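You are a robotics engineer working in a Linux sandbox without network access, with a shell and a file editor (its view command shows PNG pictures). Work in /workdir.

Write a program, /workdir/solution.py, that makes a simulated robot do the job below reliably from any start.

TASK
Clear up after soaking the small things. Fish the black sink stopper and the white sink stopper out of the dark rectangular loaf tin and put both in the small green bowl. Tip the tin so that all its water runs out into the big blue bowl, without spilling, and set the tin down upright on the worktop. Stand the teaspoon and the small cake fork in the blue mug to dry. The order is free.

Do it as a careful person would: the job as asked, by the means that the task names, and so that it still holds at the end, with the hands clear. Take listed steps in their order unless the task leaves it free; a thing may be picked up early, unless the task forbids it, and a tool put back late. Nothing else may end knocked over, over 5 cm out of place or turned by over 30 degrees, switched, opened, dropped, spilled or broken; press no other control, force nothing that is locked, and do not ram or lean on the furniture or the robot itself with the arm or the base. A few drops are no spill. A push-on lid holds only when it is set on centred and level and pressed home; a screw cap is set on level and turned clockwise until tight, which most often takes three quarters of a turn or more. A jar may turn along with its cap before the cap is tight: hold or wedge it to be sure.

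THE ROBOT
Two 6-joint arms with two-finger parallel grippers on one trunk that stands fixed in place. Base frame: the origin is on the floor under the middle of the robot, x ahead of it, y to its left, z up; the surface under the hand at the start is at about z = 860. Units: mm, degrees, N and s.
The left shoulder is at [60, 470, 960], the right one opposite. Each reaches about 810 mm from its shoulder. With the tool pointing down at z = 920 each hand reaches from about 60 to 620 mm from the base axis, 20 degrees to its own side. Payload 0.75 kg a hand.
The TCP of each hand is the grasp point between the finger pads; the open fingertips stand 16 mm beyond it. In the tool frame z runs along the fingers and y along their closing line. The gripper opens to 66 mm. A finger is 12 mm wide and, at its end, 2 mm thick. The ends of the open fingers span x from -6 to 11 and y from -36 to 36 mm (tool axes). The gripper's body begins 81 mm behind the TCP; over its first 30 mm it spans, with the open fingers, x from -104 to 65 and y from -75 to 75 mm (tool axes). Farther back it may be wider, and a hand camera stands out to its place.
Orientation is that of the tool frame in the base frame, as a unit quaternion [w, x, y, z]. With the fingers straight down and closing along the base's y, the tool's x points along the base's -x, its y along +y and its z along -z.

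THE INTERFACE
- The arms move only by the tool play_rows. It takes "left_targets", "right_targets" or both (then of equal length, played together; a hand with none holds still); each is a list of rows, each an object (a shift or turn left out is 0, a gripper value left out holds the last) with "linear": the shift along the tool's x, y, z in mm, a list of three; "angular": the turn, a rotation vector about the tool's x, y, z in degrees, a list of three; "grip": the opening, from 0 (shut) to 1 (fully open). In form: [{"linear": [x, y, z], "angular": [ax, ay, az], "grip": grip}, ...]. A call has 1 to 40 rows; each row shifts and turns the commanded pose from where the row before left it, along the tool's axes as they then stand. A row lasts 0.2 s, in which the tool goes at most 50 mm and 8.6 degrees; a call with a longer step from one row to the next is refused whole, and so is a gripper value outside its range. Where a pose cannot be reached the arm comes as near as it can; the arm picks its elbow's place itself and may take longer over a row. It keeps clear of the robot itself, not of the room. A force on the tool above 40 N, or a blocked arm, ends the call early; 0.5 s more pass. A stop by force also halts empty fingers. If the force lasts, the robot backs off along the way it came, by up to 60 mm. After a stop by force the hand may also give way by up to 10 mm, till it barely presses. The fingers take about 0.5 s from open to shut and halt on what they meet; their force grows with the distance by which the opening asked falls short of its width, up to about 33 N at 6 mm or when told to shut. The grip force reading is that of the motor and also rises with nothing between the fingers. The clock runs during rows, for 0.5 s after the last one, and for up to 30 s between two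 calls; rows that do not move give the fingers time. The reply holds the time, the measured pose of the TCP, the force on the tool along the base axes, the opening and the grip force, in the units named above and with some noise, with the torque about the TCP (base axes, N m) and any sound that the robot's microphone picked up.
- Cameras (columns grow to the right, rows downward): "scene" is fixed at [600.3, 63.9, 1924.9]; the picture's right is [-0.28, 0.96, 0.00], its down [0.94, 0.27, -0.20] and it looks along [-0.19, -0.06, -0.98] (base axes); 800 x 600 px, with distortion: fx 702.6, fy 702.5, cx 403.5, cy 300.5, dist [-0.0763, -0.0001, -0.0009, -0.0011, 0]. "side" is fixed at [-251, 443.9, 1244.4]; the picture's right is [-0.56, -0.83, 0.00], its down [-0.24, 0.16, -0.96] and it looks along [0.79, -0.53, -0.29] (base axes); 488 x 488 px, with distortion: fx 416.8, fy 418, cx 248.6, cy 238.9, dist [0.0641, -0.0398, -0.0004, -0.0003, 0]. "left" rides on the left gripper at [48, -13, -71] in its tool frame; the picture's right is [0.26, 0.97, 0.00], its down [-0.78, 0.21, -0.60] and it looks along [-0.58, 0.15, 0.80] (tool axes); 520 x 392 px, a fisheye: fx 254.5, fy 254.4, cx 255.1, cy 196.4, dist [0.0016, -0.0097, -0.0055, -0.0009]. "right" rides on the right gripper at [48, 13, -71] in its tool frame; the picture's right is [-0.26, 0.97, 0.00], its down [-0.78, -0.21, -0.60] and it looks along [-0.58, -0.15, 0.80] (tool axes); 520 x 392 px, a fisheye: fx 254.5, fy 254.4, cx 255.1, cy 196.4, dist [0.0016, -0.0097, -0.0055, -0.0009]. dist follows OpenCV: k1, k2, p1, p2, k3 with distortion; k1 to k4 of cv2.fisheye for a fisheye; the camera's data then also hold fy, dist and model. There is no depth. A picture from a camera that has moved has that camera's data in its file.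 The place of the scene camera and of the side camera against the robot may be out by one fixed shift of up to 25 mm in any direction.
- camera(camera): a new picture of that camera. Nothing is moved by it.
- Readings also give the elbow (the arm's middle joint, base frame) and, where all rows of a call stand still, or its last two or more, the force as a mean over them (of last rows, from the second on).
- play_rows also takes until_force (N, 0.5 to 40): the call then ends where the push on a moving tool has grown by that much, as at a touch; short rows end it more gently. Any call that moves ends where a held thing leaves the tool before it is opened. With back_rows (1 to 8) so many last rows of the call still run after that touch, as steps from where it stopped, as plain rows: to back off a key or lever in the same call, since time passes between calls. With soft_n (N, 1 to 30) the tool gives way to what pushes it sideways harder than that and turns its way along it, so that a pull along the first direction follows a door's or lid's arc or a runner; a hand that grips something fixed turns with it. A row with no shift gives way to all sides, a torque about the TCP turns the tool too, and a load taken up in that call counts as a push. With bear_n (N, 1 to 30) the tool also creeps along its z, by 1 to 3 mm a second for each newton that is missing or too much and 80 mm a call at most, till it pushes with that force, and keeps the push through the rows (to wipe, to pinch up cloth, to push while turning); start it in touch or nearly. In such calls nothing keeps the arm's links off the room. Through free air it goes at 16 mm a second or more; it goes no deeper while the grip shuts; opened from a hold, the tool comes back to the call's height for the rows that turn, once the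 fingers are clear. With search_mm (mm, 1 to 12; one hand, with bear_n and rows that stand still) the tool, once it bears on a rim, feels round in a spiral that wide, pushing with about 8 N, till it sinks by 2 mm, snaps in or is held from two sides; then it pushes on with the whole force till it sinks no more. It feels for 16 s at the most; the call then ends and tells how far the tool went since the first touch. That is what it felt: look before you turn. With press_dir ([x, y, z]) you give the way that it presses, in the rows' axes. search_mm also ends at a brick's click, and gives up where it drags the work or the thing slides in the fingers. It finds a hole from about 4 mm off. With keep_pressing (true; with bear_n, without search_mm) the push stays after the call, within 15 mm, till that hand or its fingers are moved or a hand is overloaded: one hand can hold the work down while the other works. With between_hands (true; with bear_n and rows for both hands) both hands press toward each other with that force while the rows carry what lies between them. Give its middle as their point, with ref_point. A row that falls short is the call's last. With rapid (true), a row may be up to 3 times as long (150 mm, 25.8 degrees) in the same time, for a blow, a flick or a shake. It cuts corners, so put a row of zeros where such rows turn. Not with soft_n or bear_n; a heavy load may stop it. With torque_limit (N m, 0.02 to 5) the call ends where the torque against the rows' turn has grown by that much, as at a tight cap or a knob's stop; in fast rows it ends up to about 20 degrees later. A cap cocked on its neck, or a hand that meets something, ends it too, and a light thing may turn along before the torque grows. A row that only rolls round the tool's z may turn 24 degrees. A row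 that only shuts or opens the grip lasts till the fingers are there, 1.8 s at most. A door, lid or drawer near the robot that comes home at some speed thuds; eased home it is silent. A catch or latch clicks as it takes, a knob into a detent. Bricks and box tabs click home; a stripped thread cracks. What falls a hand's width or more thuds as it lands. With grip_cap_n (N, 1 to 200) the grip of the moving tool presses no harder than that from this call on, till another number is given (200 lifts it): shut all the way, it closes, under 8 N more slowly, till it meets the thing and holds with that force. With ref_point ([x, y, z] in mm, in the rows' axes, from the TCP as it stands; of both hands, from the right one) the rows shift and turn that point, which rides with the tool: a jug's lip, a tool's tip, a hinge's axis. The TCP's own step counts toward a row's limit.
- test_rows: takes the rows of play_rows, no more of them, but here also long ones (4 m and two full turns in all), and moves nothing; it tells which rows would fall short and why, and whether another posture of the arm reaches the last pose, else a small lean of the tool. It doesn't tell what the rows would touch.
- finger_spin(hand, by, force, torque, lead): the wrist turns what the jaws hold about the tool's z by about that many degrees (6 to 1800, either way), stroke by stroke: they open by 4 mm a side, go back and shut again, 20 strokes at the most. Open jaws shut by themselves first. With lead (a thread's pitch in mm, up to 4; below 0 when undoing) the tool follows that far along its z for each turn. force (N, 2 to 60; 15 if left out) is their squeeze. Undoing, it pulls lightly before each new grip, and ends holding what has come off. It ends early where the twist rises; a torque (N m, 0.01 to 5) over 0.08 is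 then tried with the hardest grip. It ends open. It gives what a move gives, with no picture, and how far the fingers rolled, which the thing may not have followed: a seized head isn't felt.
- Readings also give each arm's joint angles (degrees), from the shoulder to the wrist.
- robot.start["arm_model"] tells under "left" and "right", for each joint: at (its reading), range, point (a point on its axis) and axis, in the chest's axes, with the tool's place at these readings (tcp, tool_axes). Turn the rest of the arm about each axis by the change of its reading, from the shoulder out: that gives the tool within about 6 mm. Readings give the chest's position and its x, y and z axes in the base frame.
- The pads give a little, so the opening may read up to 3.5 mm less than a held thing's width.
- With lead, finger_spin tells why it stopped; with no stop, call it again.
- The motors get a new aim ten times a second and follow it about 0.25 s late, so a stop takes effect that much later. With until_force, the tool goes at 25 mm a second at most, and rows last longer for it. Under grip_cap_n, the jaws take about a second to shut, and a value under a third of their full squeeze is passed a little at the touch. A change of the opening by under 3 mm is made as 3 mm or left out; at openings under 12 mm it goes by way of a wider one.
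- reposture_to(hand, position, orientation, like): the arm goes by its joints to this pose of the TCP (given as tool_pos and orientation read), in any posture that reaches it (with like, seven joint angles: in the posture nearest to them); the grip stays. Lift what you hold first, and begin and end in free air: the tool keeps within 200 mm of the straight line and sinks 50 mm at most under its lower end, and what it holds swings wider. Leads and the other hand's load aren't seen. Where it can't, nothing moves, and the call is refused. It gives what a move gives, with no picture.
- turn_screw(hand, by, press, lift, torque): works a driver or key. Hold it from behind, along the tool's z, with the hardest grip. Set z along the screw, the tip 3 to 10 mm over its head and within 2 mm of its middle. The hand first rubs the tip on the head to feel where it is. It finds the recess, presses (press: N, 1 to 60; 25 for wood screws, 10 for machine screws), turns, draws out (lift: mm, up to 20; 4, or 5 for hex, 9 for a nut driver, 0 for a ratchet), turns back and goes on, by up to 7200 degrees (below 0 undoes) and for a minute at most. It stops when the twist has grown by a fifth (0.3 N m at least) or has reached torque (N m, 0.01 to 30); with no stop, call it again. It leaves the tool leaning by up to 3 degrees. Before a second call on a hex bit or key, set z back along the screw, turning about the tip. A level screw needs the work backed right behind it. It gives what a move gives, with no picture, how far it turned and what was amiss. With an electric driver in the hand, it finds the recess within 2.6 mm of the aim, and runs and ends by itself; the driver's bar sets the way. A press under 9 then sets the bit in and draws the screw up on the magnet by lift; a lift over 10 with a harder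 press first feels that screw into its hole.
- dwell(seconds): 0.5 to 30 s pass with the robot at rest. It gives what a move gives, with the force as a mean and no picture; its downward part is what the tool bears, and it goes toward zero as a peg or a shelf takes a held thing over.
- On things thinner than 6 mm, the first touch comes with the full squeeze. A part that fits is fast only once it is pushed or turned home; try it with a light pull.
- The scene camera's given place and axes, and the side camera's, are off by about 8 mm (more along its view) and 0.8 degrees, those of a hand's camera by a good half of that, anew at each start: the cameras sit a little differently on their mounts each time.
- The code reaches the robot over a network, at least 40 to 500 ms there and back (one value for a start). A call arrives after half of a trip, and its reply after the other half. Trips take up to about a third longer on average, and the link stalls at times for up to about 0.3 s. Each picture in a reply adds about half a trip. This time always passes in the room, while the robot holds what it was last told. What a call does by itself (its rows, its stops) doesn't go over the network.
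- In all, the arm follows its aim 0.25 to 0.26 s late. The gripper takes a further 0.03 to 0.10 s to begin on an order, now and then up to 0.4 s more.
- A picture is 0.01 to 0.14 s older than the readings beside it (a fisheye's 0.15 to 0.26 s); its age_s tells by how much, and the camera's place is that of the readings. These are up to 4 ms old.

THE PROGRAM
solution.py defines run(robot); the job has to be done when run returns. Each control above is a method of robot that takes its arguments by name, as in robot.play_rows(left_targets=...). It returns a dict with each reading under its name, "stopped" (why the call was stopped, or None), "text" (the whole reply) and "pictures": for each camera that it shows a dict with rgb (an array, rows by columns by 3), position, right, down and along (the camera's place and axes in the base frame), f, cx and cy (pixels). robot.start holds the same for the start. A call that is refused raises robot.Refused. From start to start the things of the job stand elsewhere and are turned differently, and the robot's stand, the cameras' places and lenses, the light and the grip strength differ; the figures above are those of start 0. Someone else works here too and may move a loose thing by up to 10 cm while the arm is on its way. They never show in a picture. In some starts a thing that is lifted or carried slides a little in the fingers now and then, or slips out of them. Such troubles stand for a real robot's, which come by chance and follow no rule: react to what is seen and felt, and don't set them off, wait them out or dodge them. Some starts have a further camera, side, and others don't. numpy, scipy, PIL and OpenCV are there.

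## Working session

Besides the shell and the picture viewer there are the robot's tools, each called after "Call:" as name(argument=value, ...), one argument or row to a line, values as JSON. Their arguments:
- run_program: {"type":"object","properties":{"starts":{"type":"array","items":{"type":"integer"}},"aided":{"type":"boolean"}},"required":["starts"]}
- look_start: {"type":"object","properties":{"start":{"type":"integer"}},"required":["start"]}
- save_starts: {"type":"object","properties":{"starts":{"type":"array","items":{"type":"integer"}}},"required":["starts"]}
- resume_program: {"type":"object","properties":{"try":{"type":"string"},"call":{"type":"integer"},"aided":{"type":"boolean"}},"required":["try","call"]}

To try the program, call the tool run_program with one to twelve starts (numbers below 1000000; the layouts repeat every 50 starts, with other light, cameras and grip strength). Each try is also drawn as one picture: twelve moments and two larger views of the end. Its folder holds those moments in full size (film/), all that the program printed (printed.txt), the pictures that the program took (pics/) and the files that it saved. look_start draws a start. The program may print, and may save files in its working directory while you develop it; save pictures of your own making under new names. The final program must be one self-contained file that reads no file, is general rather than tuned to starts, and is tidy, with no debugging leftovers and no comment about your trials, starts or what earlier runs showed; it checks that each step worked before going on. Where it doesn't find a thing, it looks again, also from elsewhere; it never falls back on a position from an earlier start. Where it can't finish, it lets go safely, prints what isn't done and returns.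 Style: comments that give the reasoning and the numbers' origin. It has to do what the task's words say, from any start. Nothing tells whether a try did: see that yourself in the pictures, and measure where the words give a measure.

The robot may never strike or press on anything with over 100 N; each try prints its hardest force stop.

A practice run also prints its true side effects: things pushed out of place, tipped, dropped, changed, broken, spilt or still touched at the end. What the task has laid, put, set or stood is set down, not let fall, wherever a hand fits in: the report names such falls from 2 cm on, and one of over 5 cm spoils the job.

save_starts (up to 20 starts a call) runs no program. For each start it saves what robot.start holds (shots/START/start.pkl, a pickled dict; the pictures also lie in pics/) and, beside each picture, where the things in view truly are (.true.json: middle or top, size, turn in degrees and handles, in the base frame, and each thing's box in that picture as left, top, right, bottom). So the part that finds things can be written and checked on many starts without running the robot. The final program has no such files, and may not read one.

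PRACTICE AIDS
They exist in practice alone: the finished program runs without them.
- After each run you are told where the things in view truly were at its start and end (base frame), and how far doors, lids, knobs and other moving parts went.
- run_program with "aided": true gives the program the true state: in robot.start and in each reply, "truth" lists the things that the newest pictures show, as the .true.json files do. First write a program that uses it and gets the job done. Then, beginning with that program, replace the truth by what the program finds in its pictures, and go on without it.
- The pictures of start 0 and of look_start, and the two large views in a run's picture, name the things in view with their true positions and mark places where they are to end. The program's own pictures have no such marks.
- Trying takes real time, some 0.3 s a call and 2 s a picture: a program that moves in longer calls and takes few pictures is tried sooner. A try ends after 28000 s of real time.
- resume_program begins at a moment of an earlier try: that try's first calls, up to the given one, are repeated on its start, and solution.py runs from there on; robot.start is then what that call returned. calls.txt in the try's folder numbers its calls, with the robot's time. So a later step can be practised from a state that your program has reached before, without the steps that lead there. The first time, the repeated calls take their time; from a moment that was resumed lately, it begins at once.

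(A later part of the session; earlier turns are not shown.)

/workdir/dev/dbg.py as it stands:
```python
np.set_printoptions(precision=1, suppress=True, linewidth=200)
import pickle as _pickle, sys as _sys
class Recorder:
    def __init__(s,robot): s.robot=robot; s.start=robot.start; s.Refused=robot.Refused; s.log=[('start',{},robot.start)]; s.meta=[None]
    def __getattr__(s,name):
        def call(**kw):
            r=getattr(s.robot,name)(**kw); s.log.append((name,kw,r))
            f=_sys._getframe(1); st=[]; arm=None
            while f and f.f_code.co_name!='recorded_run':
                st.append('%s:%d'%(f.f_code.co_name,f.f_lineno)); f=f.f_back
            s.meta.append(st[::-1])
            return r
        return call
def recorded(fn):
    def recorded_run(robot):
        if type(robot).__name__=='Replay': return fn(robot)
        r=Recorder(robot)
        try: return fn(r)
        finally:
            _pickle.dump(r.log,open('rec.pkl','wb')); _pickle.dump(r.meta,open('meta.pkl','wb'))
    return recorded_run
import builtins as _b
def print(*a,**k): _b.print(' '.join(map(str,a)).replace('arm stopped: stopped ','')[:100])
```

Call:
run_program(
  starts=[12,5,22,39,21,23,24,25,26,27],
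  aided=true,
)

```text
start 12: the program ran to its end; ended at 505 s after 228 calls; force stops 0; side effects: none; picture: runs/025_start12/film.png
truly, at the start (base frame, mm): sink stopper middle [480.0, 330.0, 877.0], turned -90.0 degrees; cereal bowl middle [364.0, 107.0, 894.0], turned -84.0 degrees; sink stopper middle [580.0, 330.0, 877.0], turned -90.0 degrees; loaf tin middle [530.0, 330.0, 895.0], turned 0.0 degrees; serving bowl middle [595.0, 120.0, 910.0], turned -90.0 degrees; dark worktop top [660.0, 100.0, 860.0], turned -90.0 degrees; teaspoon middle [465.0, -91.0, 867.0], turned -77.0 degrees; blue mug top [550.0, -60.0, 867.0], turned 0.0 degrees; cake fork middle [490.0, -289.0, 863.0], turned 0.0 degrees; tumbler middle [430.0, -650.0, 906.0], turned -90.0 degrees; kitchen scale tare button middle [524.0, -685.0, 879.0], slid to -0.0 (shut 0.0, open 2.0); kitchen scale middle [610.0, -630.0, 869.0], turned -90.0 degrees
truly, at the end (base frame, mm): sink stopper middle [378.0, 117.0, 884.0], turned -140.0 degrees; cereal bowl middle [364.0, 107.0, 894.0], turned -84.0 degrees; sink stopper middle [347.0, 92.0, 890.0], turned 174.0 degrees; loaf tin middle [532.0, 346.0, 895.0], turned 0.0 degrees; serving bowl middle [595.0, 120.0, 910.0], turned -90.0 degrees; dark worktop top [660.0, 100.0, 860.0], turned -90.0 degrees; teaspoon middle [567.0, -53.0, 929.0], turned -174.0 degrees; blue mug top [550.0, -60.0, 867.0], turned 0.0 degrees; cake fork middle [556.0, -53.0, 927.0], turned -55.0 degrees; tumbler middle [430.0, -650.0, 906.0], turned -90.0 degrees; kitchen scale tare button middle [524.0, -685.0, 879.0], slid to -0.0 (shut 0.0, open 2.0)
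truly, parts that move: kitchen scale tare button slides from 0 (shut) to 2 (open) mm: -0 at the start, -0 to -0 on the way, -0 at the end; toaster browning dial turns from 0 (shut) to 250 (open) degrees: 100 at the start, 100 to 100 on the way, 100 at the end; right base cupboard door turns from 0 (shut) to 108 (open) degrees: 0 at the start, 0 to 0 on the way, 0 at the end; toaster cancel button slides from 0 (shut) to 2 (open) mm: -0 at the start, -0 to -0 on the way, -0 at the end; kettle lid turns from 0 (shut) to 82 (open) degrees: -0 at the start, -0 to -0 on the way, -0 at the end; toaster lever slides from 0 (shut) to 76 (open) mm: -0 at the start, -0 to -0 on the way, -0 at the end; kettle switch turns from 0 (shut) to 14 (open) degrees: 0 at the start, 0 to 0 on the way, 0 at the end; top drawer slides from 0 (shut) to 595 (open) mm: 0 at the start, 0 to 0 on the way, 0 at the end
spoon: the spoon has moved
spoon: the fingers didn't get hold of the spoon
All done.

start 5: the program ran to its end; ended at 376 s after 195 calls; force stops 0; side effects: none; picture: runs/025_start5/film.png
truly, at the start (base frame, mm): sink stopper middle [530.0, 280.0, 877.0], turned -90.0 degrees; cereal bowl middle [450.0, 70.0, 894.0], turned -90.0 degrees; sink stopper middle [630.0, 280.0, 877.0], turned -90.0 degrees; loaf tin middle [580.0, 280.0, 895.0], turned 0.0 degrees; serving bowl middle [645.0, 70.0, 910.0], turned -90.0 degrees; dark worktop top [710.0, 50.0, 860.0], turned -90.0 degrees; teaspoon middle [445.0, -141.0, 867.0], turned -82.0 degrees; blue mug top [553.0, -124.0, 867.0], turned -107.0 degrees; cake fork middle [540.0, -339.0, 863.0], turned 0.0 degrees; tumbler middle [480.0, -700.0, 906.0], turned -90.0 degrees
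truly, at the end (base frame, mm): sink stopper middle [465.0, 80.0, 884.0], turned -109.0 degrees; cereal bowl middle [450.0, 70.0, 894.0], turned -90.0 degrees; sink stopper middle [436.0, 54.0, 889.0], turned -70.0 degrees; loaf tin middle [582.0, 290.0, 895.0], turned 2.0 degrees; serving bowl middle [645.0, 70.0, 910.0], turned -90.0 degrees; dark worktop top [710.0, 50.0, 860.0], turned -90.0 degrees; teaspoon middle [574.0, -124.0, 930.0], turned 167.0 degrees; blue mug top [553.0, -124.0, 867.0], turned -107.0 degrees; cake fork middle [565.0, -118.0, 926.0], turned -96.0 degrees; tumbler middle [480.0, -700.0, 906.0], turned -90.0 degrees
truly, parts that move: kitchen scale tare button slides from 0 (shut) to 2 (open) mm: -0 at the start, -0 to -0 on the way, -0 at the end; toaster browning dial turns from 0 (shut) to 250 (open) degrees: 100 at the start, 100 to 100 on the way, 100 at the end; right base cupboard door turns from 0 (shut) to 108 (open) degrees: 0 at the start, 0 to 0 on the way, 0 at the end; toaster cancel button slides from 0 (shut) to 2 (open) mm: -0 at the start, -0 to -0 on the way, -0 at the end; toaster lever slides from 0 (shut) to 76 (open) mm: -0 at the start, -0 to -0 on the way, -0 at the end; kettle lid turns from 0 (shut) to 82 (open) degrees: -0 at the start, -0 to -0 on the way, -0 at the end; kettle switch turns from 0 (shut) to 14 (open) degrees: 0 at the start, 0 to 0 on the way, 0 at the end; top drawer slides from 0 (shut) to 595 (open) mm: 0 at the start, 0 to 0 on the way, 0 at the end
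white stopper: the white stopper isn't where it was
All done.

start 22: the program ran to its end; ended at 350 s after 203 calls; force stops 0; side effects: none; picture: runs/025_start22/film.png
truly, at the start (base frame, mm): sink stopper middle [530.0, 380.0, 877.0], turned -90.0 degrees; cereal bowl middle [450.0, 170.0, 894.0], turned -90.0 degrees; sink stopper middle [630.0, 380.0, 877.0], turned -90.0 degrees; loaf tin middle [580.0, 380.0, 895.0], turned 0.0 degrees; serving bowl middle [645.0, 170.0, 910.0], turned -90.0 degrees; dark worktop top [710.0, 150.0, 860.0], turned -90.0 degrees; teaspoon middle [458.0, -52.0, 867.0], turned 174.0 degrees; blue mug top [600.0, -10.0, 867.0], turned 0.0 degrees; cake fork middle [540.0, -239.0, 863.0], turned 0.0 degrees; tumbler middle [480.0, -600.0, 906.0], turned -90.0 degrees; kitchen scale tare button middle [574.0, -635.0, 879.0], slid to -0.0 (shut 0.0, open 2.0)
truly, at the end (base frame, mm): sink stopper middle [460.0, 185.0, 884.0], turned -131.0 degrees; cereal bowl middle [450.0, 170.0, 894.0], turned -90.0 degrees; sink stopper middle [434.0, 153.0, 889.0], turned -169.0 degrees; loaf tin middle [580.0, 398.0, 895.0], turned 1.0 degrees; serving bowl middle [645.0, 170.0, 910.0], turned -90.0 degrees; dark worktop top [710.0, 150.0, 860.0], turned -90.0 degrees; teaspoon middle [620.0, -7.0, 930.0], turned -161.0 degrees; blue mug top [600.0, -10.0, 867.0], turned 0.0 degrees; cake fork middle [610.0, 3.0, 928.0], turned -71.0 degrees; tumbler middle [480.0, -600.0, 906.0], turned -90.0 degrees; kitchen scale tare button middle [574.0, -635.0, 879.0], slid to -0.0 (shut 0.0, open 2.0)
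truly, parts that move: kitchen scale tare button slides from 0 (shut) to 2 (open) mm: -0 at the start, -0 to -0 on the way, -0 at the end; toaster browning dial turns from 0 (shut) to 250 (open) degrees: 100 at the start, 100 to 100 on the way, 100 at the end; right base cupboard door turns from 0 (shut) to 108 (open) degrees: 0 at the start, 0 to 0 on the way, 0 at the end; toaster cancel button slides from 0 (shut) to 2 (open) mm: -0 at the start, -0 to -0 on the way, -0 at the end; toaster lever slides from 0 (shut) to 76 (open) mm: -0 at the start, -0 to -0 on the way, -0 at the end; kettle lid turns from 0 (shut) to 82 (open) degrees: -0 at the start, -0 to -0 on the way, -0 at the end; kettle switch turns from 0 (shut) to 14 (open) degrees: 0 at the start, 0 to 0 on the way, 0 at the end; top drawer slides from 0 (shut) to 595 (open) mm: 0 at the start, 0 to 0 on the way, 0 at the end
spoon: it has slipped out of the right hand
All done.

start 39: the program ran to its end; ended at 349 s after 183 calls; force stops 0; side effects: none; picture: runs/025_start39/film.png
truly, at the start (base frame, mm): sink stopper middle [480.0, 330.0, 877.0], turned -90.0 degrees; cereal bowl middle [366.0, 97.0, 894.0], turned 100.0 degrees; sink stopper middle [580.0, 330.0, 877.0], turned -90.0 degrees; loaf tin middle [530.0, 330.0, 895.0], turned 0.0 degrees; serving bowl middle [595.0, 120.0, 910.0], turned -90.0 degrees; dark worktop top [660.0, 100.0, 860.0], turned -90.0 degrees; teaspoon middle [458.0, -124.0, 867.0], turned -97.0 degrees; blue mug top [550.0, -60.0, 867.0], turned 0.0 degrees; cake fork middle [490.0, -289.0, 863.0], turned 0.0 degrees; tumbler middle [430.0, -650.0, 906.0], turned -90.0 degrees; kitchen scale tare button middle [524.0, -685.0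, 879.0], slid to -0.0 (shut 0.0, open 2.0)
truly, at the end (base frame, mm): sink stopper middle [380.0, 110.0, 885.0], turned -128.0 degrees; cereal bowl middle [366.0, 97.0, 894.0], turned 100.0 degrees; sink stopper middle [347.0, 84.0, 889.0], turned 174.0 degrees; loaf tin middle [535.0, 347.0, 895.0], turned 1.0 degrees; serving bowl middle [595.0, 120.0, 910.0], turned -90.0 degrees; dark worktop top [660.0, 100.0, 860.0], turned -90.0 degrees; teaspoon middle [570.0, -62.0, 930.0], turned -175.0 degrees; blue mug top [550.0, -60.0, 867.0], turned 0.0 degrees; cake fork middle [561.0, -59.0, 927.0], turned -111.0 degrees; tumbler middle [430.0, -650.0, 906.0], turned -90.0 degrees; kitchen scale tare button middle [524.0, -685.0, 879.0], slid to -0.0 (shut 0.0, open 2.0)
truly, parts that move: kitchen scale tare button slides from 0 (shut) to 2 (open) mm: -0 at the start, -0 to -0 on the way, -0 at the end; toaster browning dial turns from 0 (shut) to 250 (open) degrees: 100 at the start, 100 to 100 on the way, 100 at the end; right base cupboard door turns from 0 (shut) to 108 (open) degrees: 0 at the start, 0 to 0 on the way, 0 at the end; toaster lever slides from 0 (shut) to 76 (open) mm: -0 at the start, -0 to -0 on the way, -0 at the end; toaster cancel button slides from 0 (shut) to 2 (open) mm: -0 at the start, -0 to -0 on the way, -0 at the end; kettle lid turns from 0 (shut) to 82 (open) degrees: -0 at the start, -0 to -0 on the way, -0 at the end; kettle switch turns from 0 (shut) to 14 (open) degrees: 0 at the start, 0 to 0 on the way, 0 at the end
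All done.

start 21: the program ran to its end; ended at 323 s after 184 calls; force stops 0; side effects: none; picture: runs/025_start21/film.png
truly, at the start (base frame, mm): sink stopper middle [480.0, 280.0, 877.0], turned -90.0 degrees; cereal bowl middle [359.0, 27.0, 894.0], turned 107.0 degrees; sink stopper middle [580.0, 280.0, 877.0], turned -90.0 degrees; loaf tin middle [530.0, 280.0, 895.0], turned 0.0 degrees; serving bowl middle [595.0, 70.0, 910.0], turned -90.0 degrees; dark worktop top [660.0, 50.0, 860.0], turned -90.0 degrees; teaspoon middle [372.0, -212.0, 867.0], turned 153.0 degrees; blue mug top [550.0, -110.0, 867.0], turned 0.0 degrees; cake fork middle [490.0, -339.0, 863.0], turned 0.0 degrees; tumbler middle [430.0, -700.0, 906.0], turned -90.0 degrees; kitchen scale tare button middle [524.0, -735.0, 879.0], slid to -0.0 (shut 0.0, open 2.0)
truly, at the end (base frame, mm): sink stopper middle [374.0, 39.0, 884.0], turned -99.0 degrees; cereal bowl middle [359.0, 27.0, 894.0], turned 107.0 degrees; sink stopper middle [341.0, 15.0, 889.0], turned -176.0 degrees; loaf tin middle [541.0, 289.0, 895.0], turned 1.0 degrees; serving bowl middle [595.0, 70.0, 910.0], turned -90.0 degrees; dark worktop top [660.0, 50.0, 860.0], turned -90.0 degrees; teaspoon middle [572.0, -103.0, 932.0], turned -171.0 degrees; blue mug top [550.0, -110.0, 867.0], turned 0.0 degrees; cake fork middle [563.0, -104.0, 929.0], turned -76.0 degrees; tumbler middle [430.0, -700.0, 906.0], turned -90.0 degrees; kitchen scale tare button middle [524.0, -735.0, 879.0], slid to -0.0 (shut 0.0, open 2.0)
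truly, parts that move: kitchen scale tare button slides from 0 (shut) to 2 (open) mm: -0 at the start, -0 to -0 on the way, -0 at the end; toaster browning dial turns from 0 (shut) to 250 (open) degrees: 100 at the start, 100 to 100 on the way, 100 at the end; right base cupboard door turns from 0 (shut) to 108 (open) degrees: 0 at the start, 0 to 0 on the way, 0 at the end; toaster cancel button slides from 0 (shut) to 2 (open) mm: -0 at the start, -0 to -0 on the way, -0 at the end; toaster lever slides from 0 (shut) to 76 (open) mm: -0 at the start, -0 to -0 on the way, -0 at the end; kettle lid turns from 0 (shut) to 82 (open) degrees: -0 at the start, -0 to -0 on the way, -0 at the end; kettle switch turns from 0 (shut) to 14 (open) degrees: 0 at the start, 0 to 0 on the way, 0 at the end; top drawer slides from 0 (shut) to 595 (open) mm: 0 at the start, 0 to 0 on the way, 0 at the end
All done.

start 23: the program ran to its end; ended at 316 s after 181 calls; force stops 0; side effects: none; picture: runs/025_start23/film.png
truly, at the start (base frame, mm): sink stopper middle [430.0, 180.0, 877.0], turned -90.0 degrees; cereal bowl middle [321.0, -82.0, 894.0], turned 98.0 degrees; sink stopper middle [530.0, 180.0, 877.0], turned -90.0 degrees; loaf tin middle [480.0, 180.0, 895.0], turned 0.0 degrees; serving bowl middle [545.0, -30.0, 910.0], turned -90.0 degrees; dark worktop top [610.0, -50.0, 860.0], turned -90.0 degrees; teaspoon middle [352.0, -406.0, 867.0], turned -38.0 degrees; blue mug top [500.0, -210.0, 867.0], turned 0.0 degrees; cake fork middle [440.0, -439.0, 863.0], turned 0.0 degrees; toaster browning dial middle [612.0, 550.0, 898.0], turned to 100.0 degrees (shut 0.0, open 250.0); mug middle [518.0, -210.0, 907.0], turned 0.0 degrees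; toaster cancel button middle [615.0, 610.0, 898.0], slid to -0.0 (shut 0.0, open 2.0); tumbler middle [380.0, -800.0, 906.0], turned -90.0 degrees; slice of bread middle [614.0, -361.0, 873.0]; side plate middle [615.0, -360.0, 870.0], turned -90.0 degrees
truly, at the end (base frame, mm): sink stopper middle [337.0, -76.0, 884.0], turned -169.0 degrees; cereal bowl middle [321.0, -82.0, 894.0], turned 98.0 degrees; sink stopper middle [304.0, -94.0, 889.0], turned -107.0 degrees; loaf tin middle [494.0, 191.0, 895.0], turned 1.0 degrees; serving bowl middle [545.0, -30.0, 910.0], turned -90.0 degrees; dark worktop top [610.0, -50.0, 860.0], turned -90.0 degrees; teaspoon middle [507.0, -186.0, 932.0], turned -112.0 degrees; blue mug top [500.0, -210.0, 867.0], turned 0.0 degrees; cake fork middle [512.0, -197.0, 929.0], turned -26.0 degrees; tumbler middle [380.0, -800.0, 906.0], turned -90.0 degrees; kitchen scale tare button middle [474.0, -835.0, 879.0], slid to -0.0 (shut 0.0, open 2.0); toaster browning dial middle [612.0, 550.0, 898.0], turned to 100.0 degrees (shut 0.0, open 250.0); toaster cancel button middle [615.0, 610.0, 898.0], slid to -0.0 (shut 0.0, open 2.0)
truly, parts that move: toaster browning dial turns from 0 (shut) to 250 (open) degrees: 100 at the start, 100 to 100 on the way, 100 at the end; toaster cancel button slides from 0 (shut) to 2 (open) mm: -0 at the start, -0 to -0 on the way, -0 at the end; toaster lever slides from 0 (shut) to 76 (open) mm: -0 at the start, -0 to -0 on the way, -0 at the end; kitchen scale tare button slides from 0 (shut) to 2 (open) mm: -0 at the start, -0 to -0 on the way, -0 at the end; kettle switch turns from 0 (shut) to 14 (open) degrees: 0 at the start, 0 to 0 on the way, 0 at the end; right base cupboard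 door turns from 0 (shut) to 108 (open) degrees: 0 at the start, 0 to 0 on the way, 0 at the end; kettle lid turns from 0 (shut) to 82 (open) degrees: -0 at the start, -0 to -0 on the way, -0 at the end
All done.

start 24: the program ran to its end; ended at 338 s after 194 calls; force stops 0; side effects: none; picture: runs/025_start24/film.png
truly, at the start (base frame, mm): sink stopper middle [480.0, 330.0, 877.0], turned -90.0 degrees; cereal bowl middle [359.0, 89.0, 894.0], turned -112.0 degrees; sink stopper middle [580.0, 330.0, 877.0], turned -90.0 degrees; loaf tin middle [530.0, 330.0, 895.0], turned 0.0 degrees; serving bowl middle [595.0, 120.0, 910.0], turned -90.0 degrees; dark worktop top [660.0, 100.0, 860.0], turned -90.0 degrees; teaspoon middle [376.0, -213.0, 867.0], turned -142.0 degrees; cake fork middle [490.0, -289.0, 863.0], turned 0.0 degrees; tumbler middle [430.0, -650.0, 906.0], turned -90.0 degrees; kitchen scale tare button middle [524.0, -685.0, 879.0], slid to -0.0 (shut 0.0, open 2.0)
truly, at the end (base frame, mm): sink stopper middle [375.0, 99.0, 885.0], turned -140.0 degrees; cereal bowl middle [359.0, 89.0, 894.0], turned -112.0 degrees; sink stopper middle [342.0, 76.0, 889.0], turned 173.0 degrees; loaf tin middle [532.0, 343.0, 895.0], turned 2.0 degrees; serving bowl middle [595.0, 120.0, 910.0], turned -90.0 degrees; dark worktop top [660.0, 100.0, 860.0], turned -90.0 degrees; teaspoon middle [558.0, -42.0, 931.0], turned -106.0 degrees; cake fork middle [559.0, -56.0, 925.0], turned -54.0 degrees; tumbler middle [430.0, -650.0, 906.0], turned -90.0 degrees; kitchen scale tare button middle [524.0, -685.0, 879.0], slid to -0.0 (shut 0.0, open 2.0)
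truly, parts that move: kitchen scale tare button slides from 0 (shut) to 2 (open) mm: -0 at the start, -0 to -0 on the way, -0 at the end; toaster browning dial turns from 0 (shut) to 250 (open) degrees: 100 at the start, 100 to 100 on the way, 100 at the end; right base cupboard door turns from 0 (shut) to 108 (open) degrees: 0 at the start, 0 to 0 on the way, 0 at the end; toaster cancel button slides from 0 (shut) to 2 (open) mm: -0 at the start, -0 to -0 on the way, -0 at the end; toaster lever slides from 0 (shut) to 76 (open) mm: -0 at the start, -0 to -0 on the way, -0 at the end; kettle lid turns from 0 (shut) to 82 (open) degrees: -0 at the start, -0 to -0 on the way, -0 at the end; kettle switch turns from 0 (shut) to 14 (open) degrees: 0 at the start, 0 to 0 on the way, 0 at the end; top drawer slides from 0 (shut) to 595 (open) mm: 0 at the start, 0 to 0 on the way, 0 at the end
spoon: the spoon isn't where it was
All done.

start 25: the program ran to its end; ended at 329 s after 181 calls; force stops 0; side effects: none; picture: runs/025_start25/film.png
truly, at the start (base frame, mm): sink stopper middle [430.0, 330.0, 877.0], turned -90.0 degrees; cereal bowl middle [309.0, -11.0, 894.0], turned -2.0 degrees; sink stopper middle [530.0, 330.0, 877.0], turned -90.0 degrees; loaf tin middle [480.0, 330.0, 895.0], turned 0.0 degrees; serving bowl middle [530.0, 114.0, 910.0], turned 0.0 degrees; dark worktop top [610.0, 100.0, 860.0], turned -90.0 degrees; teaspoon middle [337.0, -177.0, 867.0], turned -61.0 degrees; blue mug top [500.0, -60.0, 867.0], turned 0.0 degrees; cake fork middle [440.0, -289.0, 863.0], turned 0.0 degrees; tumbler middle [380.0, -650.0, 906.0], turned -90.0 degrees; kitchen scale tare button middle [474.0, -685.0, 879.0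], slid to -0.0 (shut 0.0, open 2.0); kitchen scale middle [560.0, -630.0, 869.0], turned -90.0 degrees
truly, at the end (base frame, mm): sink stopper middle [326.0, -5.0, 884.0], turned -153.0 degrees; cereal bowl middle [309.0, -11.0, 894.0], turned -2.0 degrees; sink stopper middle [287.0, -19.0, 889.0], turned -169.0 degrees; loaf tin middle [482.0, 333.0, 895.0], turned -1.0 degrees; serving bowl middle [530.0, 114.0, 910.0], turned 0.0 degrees; dark worktop top [610.0, 100.0, 860.0], turned -90.0 degrees; teaspoon middle [522.0, -56.0, 931.0], turned 168.0 degrees; blue mug top [500.0, -60.0, 867.0], turned 0.0 degrees; cake fork middle [508.0, -53.0, 925.0], turned -51.0 degrees; tumbler middle [380.0, -650.0, 906.0], turned -90.0 degrees; kitchen scale tare button middle [474.0, -685.0, 879.0], slid to -0.0 (shut 0.0, open 2.0); kitchen scale middle [560.0, -630.0, 869.0], turned -90.0 degrees
truly, parts that move: kitchen scale tare button slides from 0 (shut) to 2 (open) mm: -0 at the start, -0 to -0 on the way, -0 at the end; toaster browning dial turns from 0 (shut) to 250 (open) degrees: 100 at the start, 100 to 100 on the way, 100 at the end; right base cupboard door turns from 0 (shut) to 108 (open) degrees: 0 at the start, 0 to 0 on the way, 0 at the end; toaster cancel button slides from 0 (shut) to 2 (open) mm: -0 at the start, -0 to -0 on the way, -0 at the end; kettle lid turns from 0 (shut) to 82 (open) degrees: -0 at the start, -0 to -0 on the way, -0 at the end; toaster lever slides from 0 (shut) to 76 (open) mm: -0 at the start, -0 to -0 on the way, -0 at the end; kettle switch turns from 0 (shut) to 14 (open) degrees: 0 at the start, 0 to 0 on the way, 0 at the end
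All done.

start 26: the program ran to its end; ended at 354 s after 192 calls; force stops 0; side effects: none; picture: runs/025_start26/film.png
truly, at the start (base frame, mm): sink stopper middle [430.0, 330.0, 877.0], turned -90.0 degrees; cereal bowl middle [318.0, 138.0, 894.0], turned 92.0 degrees; sink stopper middle [530.0, 330.0, 877.0], turned -90.0 degrees; loaf tin middle [480.0, 330.0, 895.0], turned 0.0 degrees; serving bowl middle [552.0, 127.0, 910.0], turned 90.0 degrees; dark worktop top [610.0, 100.0, 860.0], turned -90.0 degrees; teaspoon middle [375.0, -263.0, 867.0], turned -98.0 degrees; blue mug top [500.0, -60.0, 867.0], turned 0.0 degrees; cake fork middle [440.0, -289.0, 863.0], turned 0.0 degrees; tumbler middle [380.0, -650.0, 906.0], turned -90.0 degrees; kitchen scale tare button middle [474.0, -685.0, 879.0], slid to -0.0 (shut 0.0, open 2.0); kitchen scale middle [560.0, -630.0, 869.0], turned -90.0 degrees
truly, at the end (base frame, mm): sink stopper middle [326.0, 149.0, 881.0], turned -151.0 degrees; cereal bowl middle [318.0, 138.0, 894.0], turned 92.0 degrees; sink stopper middle [301.0, 123.0, 890.0], turned 158.0 degrees; loaf tin middle [482.0, 351.0, 895.0], turned 0.0 degrees; serving bowl middle [552.0, 127.0, 910.0], turned 90.0 degrees; dark worktop top [610.0, 100.0, 860.0], turned -90.0 degrees; teaspoon middle [524.0, -58.0, 932.0], turned -170.0 degrees; blue mug top [500.0, -60.0, 867.0], turned 0.0 degrees; cake fork middle [515.0, -58.0, 930.0], turned -84.0 degrees; tumbler middle [380.0, -650.0, 906.0], turned -90.0 degrees; kitchen scale tare button middle [474.0, -685.0, 879.0], slid to -0.0 (shut 0.0, open 2.0); kitchen scale middle [560.0, -630.0, 869.0], turned -90.0 degrees
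truly, parts that move: kitchen scale tare button slides from 0 (shut) to 2 (open) mm: -0 at the start, -0 to -0 on the way, -0 at the end; toaster browning dial turns from 0 (shut) to 250 (open) degrees: 100 at the start, 100 to 100 on the way, 100 at the end; right base cupboard door turns from 0 (shut) to 108 (open) degrees: 0 at the start, 0 to 0 on the way, 0 at the end; toaster lever slides from 0 (shut) to 76 (open) mm: -0 at the start, -0 to -0 on the way, -0 at the end; kettle lid turns from 0 (shut) to 82 (open) degrees: -0 at the start, -0 to -0 on the way, -0 at the end; kettle switch turns from 0 (shut) to 14 (open) degrees: 0 at the start, 0 to 0 on the way, 0 at the end
All done.

start 27: the program ran to its end; ended at 356 s after 192 calls; force stops 0; side effects: none; picture: runs/025_start27/film.png
truly, at the start (base frame, mm): sink stopper middle [480.0, 330.0, 877.0], turned -90.0 degrees; cereal bowl middle [371.0, 88.0, 894.0], turned -87.0 degrees; sink stopper middle [580.0, 330.0, 877.0], turned -90.0 degrees; loaf tin middle [530.0, 330.0, 895.0], turned 0.0 degrees; serving bowl middle [595.0, 120.0, 910.0], turned -90.0 degrees; dark worktop top [660.0, 100.0, 860.0], turned -90.0 degrees; teaspoon middle [419.0, -155.0, 867.0], turned -177.0 degrees; blue mug top [638.0, -58.0, 867.0], turned 1.0 degrees; cake fork middle [490.0, -289.0, 863.0], turned 0.0 degrees; tumbler middle [430.0, -650.0, 906.0], turned -90.0 degrees; kitchen scale tare button middle [524.0, -685.0, 879.0], slid to -0.0 (shut 0.0, open 2.0)
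truly, at the end (base frame, mm): sink stopper middle [385.0, 99.0, 884.0], turned -127.0 degrees; cereal bowl middle [371.0, 88.0, 894.0], turned -87.0 degrees; sink stopper middle [353.0, 73.0, 890.0], turned 175.0 degrees; loaf tin middle [529.0, 347.0, 895.0], turned 0.0 degrees; serving bowl middle [595.0, 120.0, 910.0], turned -90.0 degrees; dark worktop top [660.0, 100.0, 860.0], turned -90.0 degrees; teaspoon middle [648.0, -44.0, 929.0], turned -120.0 degrees; blue mug top [638.0, -58.0, 867.0], turned 1.0 degrees; cake fork middle [640.0, -47.0, 928.0], turned -54.0 degrees; tumbler middle [430.0, -650.0, 906.0], turned -90.0 degrees; kitchen scale tare button middle [524.0, -685.0, 879.0], slid to -0.0 (shut 0.0, open 2.0)
truly, parts that move: kitchen scale tare button slides from 0 (shut) to 2 (open) mm: -0 at the start, -0 to -0 on the way, -0 at the end; right base cupboard door turns from 0 (shut) to 108 (open) degrees: 0 at the start, 0 to 0 on the way, 0 at the end; toaster browning dial turns from 0 (shut) to 250 (open) degrees: 100 at the start, 100 to 100 on the way, 100 at the end; toaster lever slides from 0 (shut) to 76 (open) mm: -0 at the start, -0 to -0 on the way, -0 at the end; kettle lid turns from 0 (shut) to 82 (open) degrees: -0 at the start, -0 to -0 on the way, -0 at the end; kettle switch turns from 0 (shut) to 14 (open) degrees: 0 at the start, 0 to 0 on the way, 0 at the end; top drawer slides from 0 (shut) to 595 (open) mm: 0 at the start, 0 to 0 on the way, 0 at the end
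All done.
```

```bash
cd /workdir; ls; ls dev src runs | head -150; wc -l src/*; cat dev/build.sh
```

```text
__pycache__
dev
old
pics
runs
shots
solution.py
src
start0
dev:
all_src.py
base.py
build.sh
calls.py
common.py
cut.py
dbg.py
e1.py
e2.py
e3.py
e4.py
e5.py
e6.py
e7.py
ed1.py
exp1.py
exp2.py
fake.py
fing.pkl
fing.py
fing2.py
fing3.pkl
fing3.py
inhand.py
jo.pkl
jo.py
jo2.py
kin.py
lib.py
m.py
m0.png
m1.png
m2.png
m3.png
mkset.py
mont.py
moves.py
mugs.pkl
none.py
rel.py
replay.py
rims.py
s019.py
s022.py
s025.py
scenes.pkl
slide.py
sub.py
t1.py
t10.py
t11.py
t12.py
t13.pkl
t13.py
t14.py
t15.py
t16.py
t17.py
t18.py
t19.py
t2.py
t3.py
t4.py
t5.py
t6.py
t7.py
t8.py
t9.py
tr.py
truth.txt
viewlog.py
vp.py
why.py
z.png
zz.py

runs:
003_start0
004_start0
004_start1
005_start10
005_start2
005_start3
005_start8
006_start0
007_start0
008_start0
009_start0
010_start0
011_start0
012_start0
013_start0
013_start13
014_start13
014_start3
015_start0
016_start0
016_start1
017_start1
017_start2
017_start3
017_start4
017_start5
017_start6
018_start2
018_start3
018_start4
018_start5
018_start7
018_start8
019_start10
019_start11
019_start12
019_start20
019_start22
019_start29
019_start31
019_start33
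019_start39
019_start5
019_start7
019_start9
020_start7
021_start11
021_start13
021_start14
021_start15
021_start5
021_start7
022_start11
022_start13
022_start14
022_start15
022_start16
022_start17
022_start18
022_start19
022_start5
022_start7
023_start11
023_start14
023_start17
024_start11
024_start14
024_start17
025_start12
025_start21
025_start22
025_start23
  125 src/p01_geometry.py
  106 src/p02_shapes.py
  119 src/p03_vision.py
  246 src/p04_world.py
  203 src/p05_arm.py
  279 src/p06_looking.py
   45 src/p07_stoppers.py
  131 src/p08_tin.py
   94 src/p09_cutlery.py
   57 src/p10_main.py
 1405 total
#!/bin/bash
# build.sh extra.py : library parts 1..N plus an experiment
cd /workdir; cat src/p[0-9]*.py ${1:+dev/dbg.py dev/$1} > solution.py; [ -n "$1" ] && echo "run=recorded(run)" >> solution.py; python -m py_compile solution.py && wc -l solution.py
```

```bash
cd /workdir/src; cat p01* p02* p03*
```

```text
import copy
import itertools

import cv2
import numpy as np
from scipy.spatial.transform import Rotation

# ---------------------------------------------------------------------------------------------
# Poses: 4 x 4 matrices in mm and degrees. All helpers also take stacks of them.
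# ---------------------------------------------------------------------------------------------


def shift(x=0.0, y=0.0, z=0.0):
    v = np.stack(np.broadcast_arrays(x, y, z), -1)
    pose = np.tile(np.eye(4), v.shape[:-1] + (1, 1))
    pose[..., :3, 3] = v
    return pose


def turn(x=0.0, y=0.0, z=0.0):
    """The rotation with this rotation vector."""
    v = np.stack(np.broadcast_arrays(x, y, z), -1)
    pose = np.tile(np.eye(4), v.shape[:-1] + (1, 1))
    pose[..., :3, :3] = Rotation.from_rotvec(v.reshape(-1, 3), degrees=True).as_matrix().reshape(
        v.shape[:-1] + (3, 3))
    return pose


def inverse(pose):
    return np.linalg.inv(pose)


def origin(pose):
    return pose[..., :3, 3]


def moved_to(pose, point):
    """The same orientation at another place."""
    return shift(*np.moveaxis(point - origin(pose), -1, 0)) @ pose


def apply(pose, points):
    return points @ np.swapaxes(pose[..., :3, :3], -1, -2) + pose[..., None, :3, 3]


def rotation_vector(pose):
    return Rotation.from_matrix(pose[..., :3, :3]).as_rotvec(degrees=True)


def nudged(pose, change):
    """Shifted by change[:3] and turned about its own origin by change[3:], in the outer axes."""
    return moved_to(turn(*change[3:]) @ pose, origin(pose) + change[:3])


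def difference(pose, other):
    """The change for which nudged(other, change) is pose."""
    return np.r_[origin(pose) - origin(other), rotation_vector(pose @ inverse(other))]


def length(v):
    return np.linalg.norm(v, axis=-1)


def unit(v):
    return v / (length(v)[..., None] + 1e-12)


def bearing(v):
    return np.degrees(np.arctan2(v[..., 1], v[..., 0]))


def wrapped(angle):
    return (angle + 180.0) % 360.0 - 180.0


def pointing(heading, lean=0.0, roll=0.0):
    """Tool down, its fingers swung by lean toward heading. At roll 0 the camera looks that way."""
    return turn(z=heading) @ turn(y=180.0 - lean) @ turn(z=roll)


# ---------------------------------------------------------------------------------------------
# The arms' kinematics, in closed form from the figures in robot.start["arm_model"].
# ---------------------------------------------------------------------------------------------

SHOULDER = {"left": np.array([60.0, 470.0, 960.0]), "right": np.array([60.0, -470.0, 960.0])}
MIRROR = {"left": -1.0, "right": 1.0}
UPPER_ARM, FOREARM, HAND = 305.94, 300.0, 200.0
UPPER_ARM_CRANK = 11.31
# The joints' ranges, cut off short of where the elbow (at 11) and the wrist (at 0) are singular.
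JOINT_LOW = np.array([-175.0, -104.0, 20.0, -175.0, 8.0, -175.0])
JOINT_HIGH = np.array([175.0, 70.0, 178.0, 175.0, 126.0, 175.0])


def links(side, q):
    """Elbow, wrist and tool pose at these joint angles."""
    q, s = np.moveaxis(q, -1, 0), MIRROR[side]
    elbow = (shift(*SHOULDER[side]) @ turn(z=s * q[0]) @ turn(y=q[1] + UPPER_ARM_CRANK)
             @ shift(z=UPPER_ARM))
    wrist = elbow @ turn(y=q[2] - 90.0 - UPPER_ARM_CRANK) @ shift(x=FOREARM)
    tool = wrist @ turn(x=s * q[3]) @ turn(y=q[4] + 90.0) @ turn(z=s * q[5]) @ shift(z=HAND)
    return elbow, wrist, tool


def forward(side, q):
    return links(side, q)[2]


def joints_for(side, tool):
    """Joint angles (elbow up) for a tool pose. For one out of reach the elbow is straight."""
    s = MIRROR[side]
    wrist = origin(tool) - HAND * tool[..., :3, 2] - SHOULDER[side]
    span = length(wrist)
    d = np.clip(span, 50.0, UPPER_ARM + FOREARM - 1e-6)
    rise = np.degrees(np.arcsin(wrist[..., 2] / span))
    upper = np.degrees(np.arccos((UPPER_ARM**2 + d**2 - FOREARM**2) / (2 * UPPER_ARM * d)))
    slope = np.degrees(np.arccos((FOREARM**2 + d**2 - UPPER_ARM**2) / (2 * FOREARM * d))) - rise
    pitch = 90.0 - rise - upper - UPPER_ARM_CRANK
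    w = turn(y=-slope) @ turn(z=-bearing(wrist)) @ tool
    q = [s * bearing(wrist), pitch, slope + 90.0 - pitch,
         s * np.degrees(np.arctan2(w[..., 1, 2], -w[..., 2, 2])),
         np.degrees(np.arccos(np.clip(w[..., 0, 2], -1, 1))),
         s * np.degrees(np.arctan2(w[..., 0, 1], -w[..., 0, 0]))]
    return np.stack(q, -1)


# ---------------------------------------------------------------------------------------------
# The things: their sizes as measured, and the edges by which they are recognised.
# ---------------------------------------------------------------------------------------------

WORKTOP = 860.0
TIN_HALF = np.array([125.0, 65.0])  # over the flange
TIN_TOP, TIN_FLOOR = 930.0, 864.0
KNOB_TOP = 890.0
SMALL_BOWL_FLOOR = 871.0
MUG_FLOOR = 867.0
CUTLERY_HALF = 70.0
STOPPERS = ("black stopper", "white stopper")
CUTLERY = ("spoon", "fork")
# Where each thing belongs; of the tin, its water.
HOME = {**dict.fromkeys(STOPPERS, "small bowl"), "tin": "big bowl", **dict.fromkeys(CUTLERY, "mug")}
# Radius and top of the round vessels. The plate is only a landmark and an obstacle.
ROUND = {"big bowl": (124.0, 959.6), "small bowl": (74.0, 927.4), "mug": (38.6, 954.7),
         "plate": (100.2, 879.8)}
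VESSELS = ("tin", *ROUND)
# The vessels as obstacles: the shape's offset along their x axis, half sizes and corner radius of
# its rim, its height, and how far the inner wall lies within the rim's outer edge, as a polynomial
# of the share of the depth (None: solid). The mug's x axis points to its handle.
OBSTACLES = [("tin", 0, TIN_HALF - 17.6, 17.6, TIN_TOP, [12, 8]),
             ("big bowl", 0, 0, 124, 960, [75, 5, 4]),
             ("small bowl", 0, 0, 74, 928, [50, 5, 4]),
             ("mug", 0, 0, 40, 955, None),
             ("mug", 52, [15, 0], 9, 946, None),
             ("plate", 0, 0, 100, 884, None)]
BESIDE_TIN = OBSTACLES[1:]
STANDING_CUTLERY = [("mug", 0, 0, 56, 1000, None)]  # it may lean to any side
MUG_HANDLE = np.array([(55, 0, 940), (63, 0, 933), (67, 0, 920), (66, 0, 905)], float)


def edge(corners, spacing):
    """Points and tangents along a line whose left side, seen from above, is the brighter one."""
    corners = np.asarray(corners, float)
    run = np.r_[0.0, np.cumsum(length(np.diff(corners, axis=0)))]
    at = (np.arange(round(run[-1] / spacing)) + 0.5) * run[-1] / round(run[-1] / spacing)
    points = [np.stack([np.interp(at + d, run, c) for c in corners.T], -1) for d in (-0.5, 0.5)]
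    return np.stack([(points[0] + points[1]) / 2, unit(points[1] - points[0])], 1)


def arc(radius, z, first=0.0, last=360.0, centre=(0.0, 0.0)):
    a = np.radians(np.linspace(first, last, 91))
    return np.c_[centre[0] + radius * np.cos(a), centre[1] + radius * np.sin(a), z + 0 * a]


def tin_flange():
    x, y = TIN_HALF - 17.6  # the corners' radius
    corners = [arc(17.6, 928.5, 90 * k, 90 * k + 90, c)
               for k, c in enumerate([(x, y), (-x, y), (-x, -y), (x, -y)])]
    return np.concatenate(corners + [corners[0][:1]])


def mirrored(profile):
    """The closed outline of a piece of cutlery from (x, half width, z), head toward +x."""
    profile = np.array(profile, float)
    return np.concatenate([profile * [1, -1, 1], profile[::-1], profile[:1] * [1, -1, 1]])


SPOON_PROFILE = [(-70, 2.5, 864), (-66, 5, 865), (-45, 5, 868), (0, 3, 870), (22, 2.6, 869),
                 (26, 7, 868), (33, 12, 868), (46, 14.5, 868), (59, 12, 868), (67, 7, 868),
                 (70, 2, 868)]
FORK_PROFILE = [(-69, 3.5, 863), (-58, 6, 863), (-30, 5.2, 863), (22, 2.6, 863), (23, 10, 863),
                (37, 10, 863), (60, 8.5, 864), (69, 8, 865)]
OUTLINE = {name: edge(arc(radius, top), 5 + radius / 25) for name, (radius, top) in ROUND.items()}
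OUTLINE.update({
    "tin": edge(tin_flange(), 8),
    "black stopper": np.r_[edge(arc(23.8, 870)[::-1], 5), edge(arc(7.5, KNOB_TOP - 1), 5)],
    "white stopper": edge(arc(23.8, 870), 5),
    "spoon": edge(mirrored(SPOON_PROFILE), 4),
    "fork": edge(mirrored(FORK_PROFILE), 4),
})
# The turn after which a thing looks the same again.
PERIOD = {"tin": 180, "spoon": 360, "fork": 360}

# One finger's silhouette as the hand camera sees it: tool x, y beyond the pad, tool z.
FINGER_OUTLINE = np.array([
    (14.97, 16.7, -20), (12.61, 11.43, -8), (10.11, 6.61, 4), (7.87, 0.4, 16.54),
    (-1.87, 0, 15.46), (-6.17, 1.17, 4), (-11.17, 2.54, -10), (-16.69, 4.08, -25),
    (-22.67, 5.69, -42)])
# All that a finger may cover in its camera's picture, in the same terms.
FINGER_COVER = np.array([
    (10, -1, 19), (-4, -1, 18), (-28, 4, -52), (-28, 4, -70), (-20, 45, -70), (22, 45, -62),
    (23, 34, -42), (16, 17, -20), (10, -1, 19)], float)


def both_fingers(outline, opening):
    """The line on either finger, run so that the camera sees the room on its left."""
    line = outline + [0, opening / 2, 0]
    return line[::-1], line * [1, -1, 1]


def hand_balls(opening):
    """The hand as balls (x, y, z, radius) in its tool frame: either finger, and the rest."""
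    finger = np.array([(3, 1, 13, 4), (2, 3, 3, 8), (1, 7, -15, 13), (-11, 16, -45, 13),
                       (11, 16, -45, 13), (-12, 15, -62, 15), (12, 15, -62, 15)], float)
    finger[:, 1] += opening / 2
    # Within the box that the robot's description gives, the body is a cross: the fingers' rail,
    # 44 mm wide, and across it a bracket on one side and the camera on the other.
    rail = [(x, y, z, 9) for x in (-17, 17) for y in np.linspace(-70, 70, 9) for z in (-90, -102)]
    bracket = [(x, y, -96, 16) for x in (-89, -65, -40) for y in (-12, 12)]
    camera, wrist = [(48, -13, -76, 20), (48, 13, -76, 20)], [(0, 0, -150, 55), (0, 0, -200, 50)]
    return finger, finger * [1, -1, 1, 1], np.array(rail + bracket + camera + wrist, float)


# ---------------------------------------------------------------------------------------------
# Pictures
# ---------------------------------------------------------------------------------------------


def sample(image, pixels):
    pixels = pixels.astype(np.float32)
    return cv2.remap(image, pixels[..., 0], pixels[..., 1], cv2.INTER_LINEAR)


def edge_directions(image, faint):
    """The gradient as a unit vector, fading out below the slope `faint`: blind to brightness."""
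    slope = np.dstack([cv2.Sobel(image, -1, 1, 0), cv2.Sobel(image, -1, 0, 1)]) / 8
    return slope / np.sqrt((slope**2).sum(-1, keepdims=True) + faint**2)


class Picture:
    """One picture with its lens; `clear` marks the pixels that show the room."""

    def __init__(self, data):
        self.rgb = data["rgb"].astype(np.float32)
        axes = np.array([data["right"], data["down"], data["along"]]).T
        self.given = shift(*data["position"])
        self.given[:3, :3] = Rotation.from_matrix(axes).as_matrix()
        self.focal = np.array([data["f"], data.get("fy", data["f"])])
        self.centre = np.array([data["cx"], data["cy"]])
        self.dist = np.array(data.get("dist", [0.0] * 5))
        self.fisheye = data.get("model") == "fisheye"
        # Whiteness parts white rims from blue and green walls. Its root evens out the grain.
        white = (self.rgb.mean(-1) + self.rgb.min(-1)) / 2
        self.tone = cv2.GaussianBlur(np.sqrt(255 * white), (0, 0), 0.8)
        self.clear = np.zeros(white.shape, np.float32)
        self.clear[3:-3, 3:-3] = 1
        if self.fisheye:  # the lens's image circle ends just beyond one focal length
            rows, columns = np.indices(white.shape)
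            self.clear *= np.hypot(columns - self.centre[0], rows - self.centre[1]) < self.focal[0]

    def project(self, camera, points):
        x, y, z = np.moveaxis(apply(inverse(camera), points), -1, 0)
        k = self.dist
        if self.fisheye:
            r = np.hypot(x, y) + 1e-9
            t = np.minimum(np.arctan2(r, z), 1.45)
            gain = t * np.polyval([*k[3::-1], 1], t * t) / r
            return np.stack([x * gain, y * gain], -1) * self.focal + self.centre
        x, y = x / np.maximum(z, 1), y / np.maximum(z, 1)
        r2 = np.minimum(x * x + y * y, 2.0)
        gain = np.polyval([k[4], k[1], k[0], 1], r2)
        return np.stack([x * gain + 2 * k[2] * x * y + k[3] * (r2 + 2 * x * x),
                         y * gain + k[2] * (r2 + 2 * y * y) + 2 * k[3] * x * y],
                        -1) * self.focal + self.centre

    def hide(self, pixels, filled=True):
        """Take 4 pixels on either side of this polygon's edge as covered, and what is within it."""
        polygon = [np.round(pixels).astype(np.int32)]
        cv2.polylines(self.clear, polygon, True, 0, 8)
        if filled:
            cv2.fillPoly(self.clear, polygon, 0)

    def hide_balls(self, camera, balls):
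        """Take the hull of these balls (x, y, z, radius) as covered."""
        around = np.r_[np.eye(3), -np.eye(3), unit(np.array(list(itertools.product([-1, 1], repeat=3))))]
        points = (balls[:, None, :3] + balls[:, None, 3:] * around).reshape(-1, 3)
        self.hide(cv2.convexHull(self.project(camera, points).astype(np.float32)))

    def shows(self, pixels):
        return sample(self.clear, pixels[None])[0] > 0.99

    def edges(self, pixels, toward_bright, reach):
        """Offset and strength (0 to 1) of the best rising edge within `reach` of each pixel."""
        at = np.arange(-reach - 1.5, reach + 1.6, 0.5)
        tones = sample(self.tone, pixels[:, None] + toward_bright[:, None] * at[:, None])
        slope, at = (tones[:, 4:] - tones[:, :-4]) / 2, at[2:-2]
        peak = (slope[:, 1:-1] >= slope[:, :-2]) & (slope[:, 1:-1] > slope[:, 2:])
        best = np.argmax(slope[:, 1:-1] * peak * np.exp(-0.5 * (at[1:-1] / reach)**2), 1)
        i = np.arange(len(best))
        before, top, after = slope[i, best], slope[i, best + 1], slope[i, best + 2]
        offset = at[best + 1] + 0.25 * (before - after) / np.minimum(before - 2 * top + after, -1e-6)
        valid = peak[i, best] & self.shows(pixels)
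        # Grain makes slopes of about 1 tone a pixel; from 4 on an edge counts in full.
        return np.where(valid, offset, 0), valid * np.clip((top - 0.8) / 3.2, 0, 1)

    def search(self, camera, name, low, high, pull=0.0):
        """The best matches (score, x, y, yaw) of a thing's outline between these corners.

        The picture is laid flat on the outline's plane. The score is the mean agreement of
        the edge directions, 1 at the most; what is covered counts against it from a third on.
        Each mm away from the middle costs `pull`, which decides where an outline could slide.
        """
        cell = 2.0
        points, tangents = OUTLINE[name][:, 0], OUTLINE[name][:, 1]
        level = np.median(points[:, 2])
        half = int(length(points[:, :2]).max() / cell) + 4
        xs, ys = (np.arange(a - half * cell, b + half * cell, cell) for a, b in zip(low, high))
        pixels = self.project(camera, np.stack(np.broadcast_arrays(xs, ys[:, None], level), -1))
        clear = (sample(self.clear, pixels) > 0.99).astype(np.float32)
        flat = cv2.GaussianBlur(sample(self.tone, pixels), (0, 0), 0.8)
        field = edge_directions(flat, 2.0) * clear[..., None]
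        eye, middle = origin(camera), np.add(low, high) / 2
        best = np.full((2, len(ys) - 2 * half, len(xs) - 2 * half), -1.0)
        for yaw in np.arange(0, PERIOD.get(name, 1), 4.0):
            # Points above the plane are drawn where the camera sees them on it.
            spots = apply(turn(z=yaw), points)[:, :2]
            spots += (middle - eye[:2]) * (points[:, 2:] - level) / (eye[2] - level)
            column, row = np.clip(np.round(spots / cell).astype(int) + half, 0, 2 * half).T
            stencil = np.zeros((2 * half + 1, 2 * half + 1, 3), np.float32)
            normals = apply(turn(z=yaw + 90), tangents) + [0, 0, 1]
            np.add.at(stencil, (row, column), normals / len(points))
            match = cv2.matchTemplate(field, np.ascontiguousarray(stencil[..., :2]), cv2.TM_CCORR)
            share = cv2.matchTemplate(clear, np.ascontiguousarray(stencil[..., 2]), cv2.TM_CCORR)
            score = match / np.maximum(share, 0.67)
            best = np.where(score > best[0], [score, np.full_like(score, yaw)], best)
        xs, ys = np.meshgrid(xs[half:-half], ys[half:-half])
        score = best[0] - pull * np.hypot(xs - middle[0], ys - middle[1])
        peaks = (score == cv2.dilate(score, np.ones((15, 15)))) & (score > 0.5)
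        found = np.stack([score, xs, ys, best[1]], -1)[peaks]
        return found[np.argsort(-found[:, 0])][:8]
```

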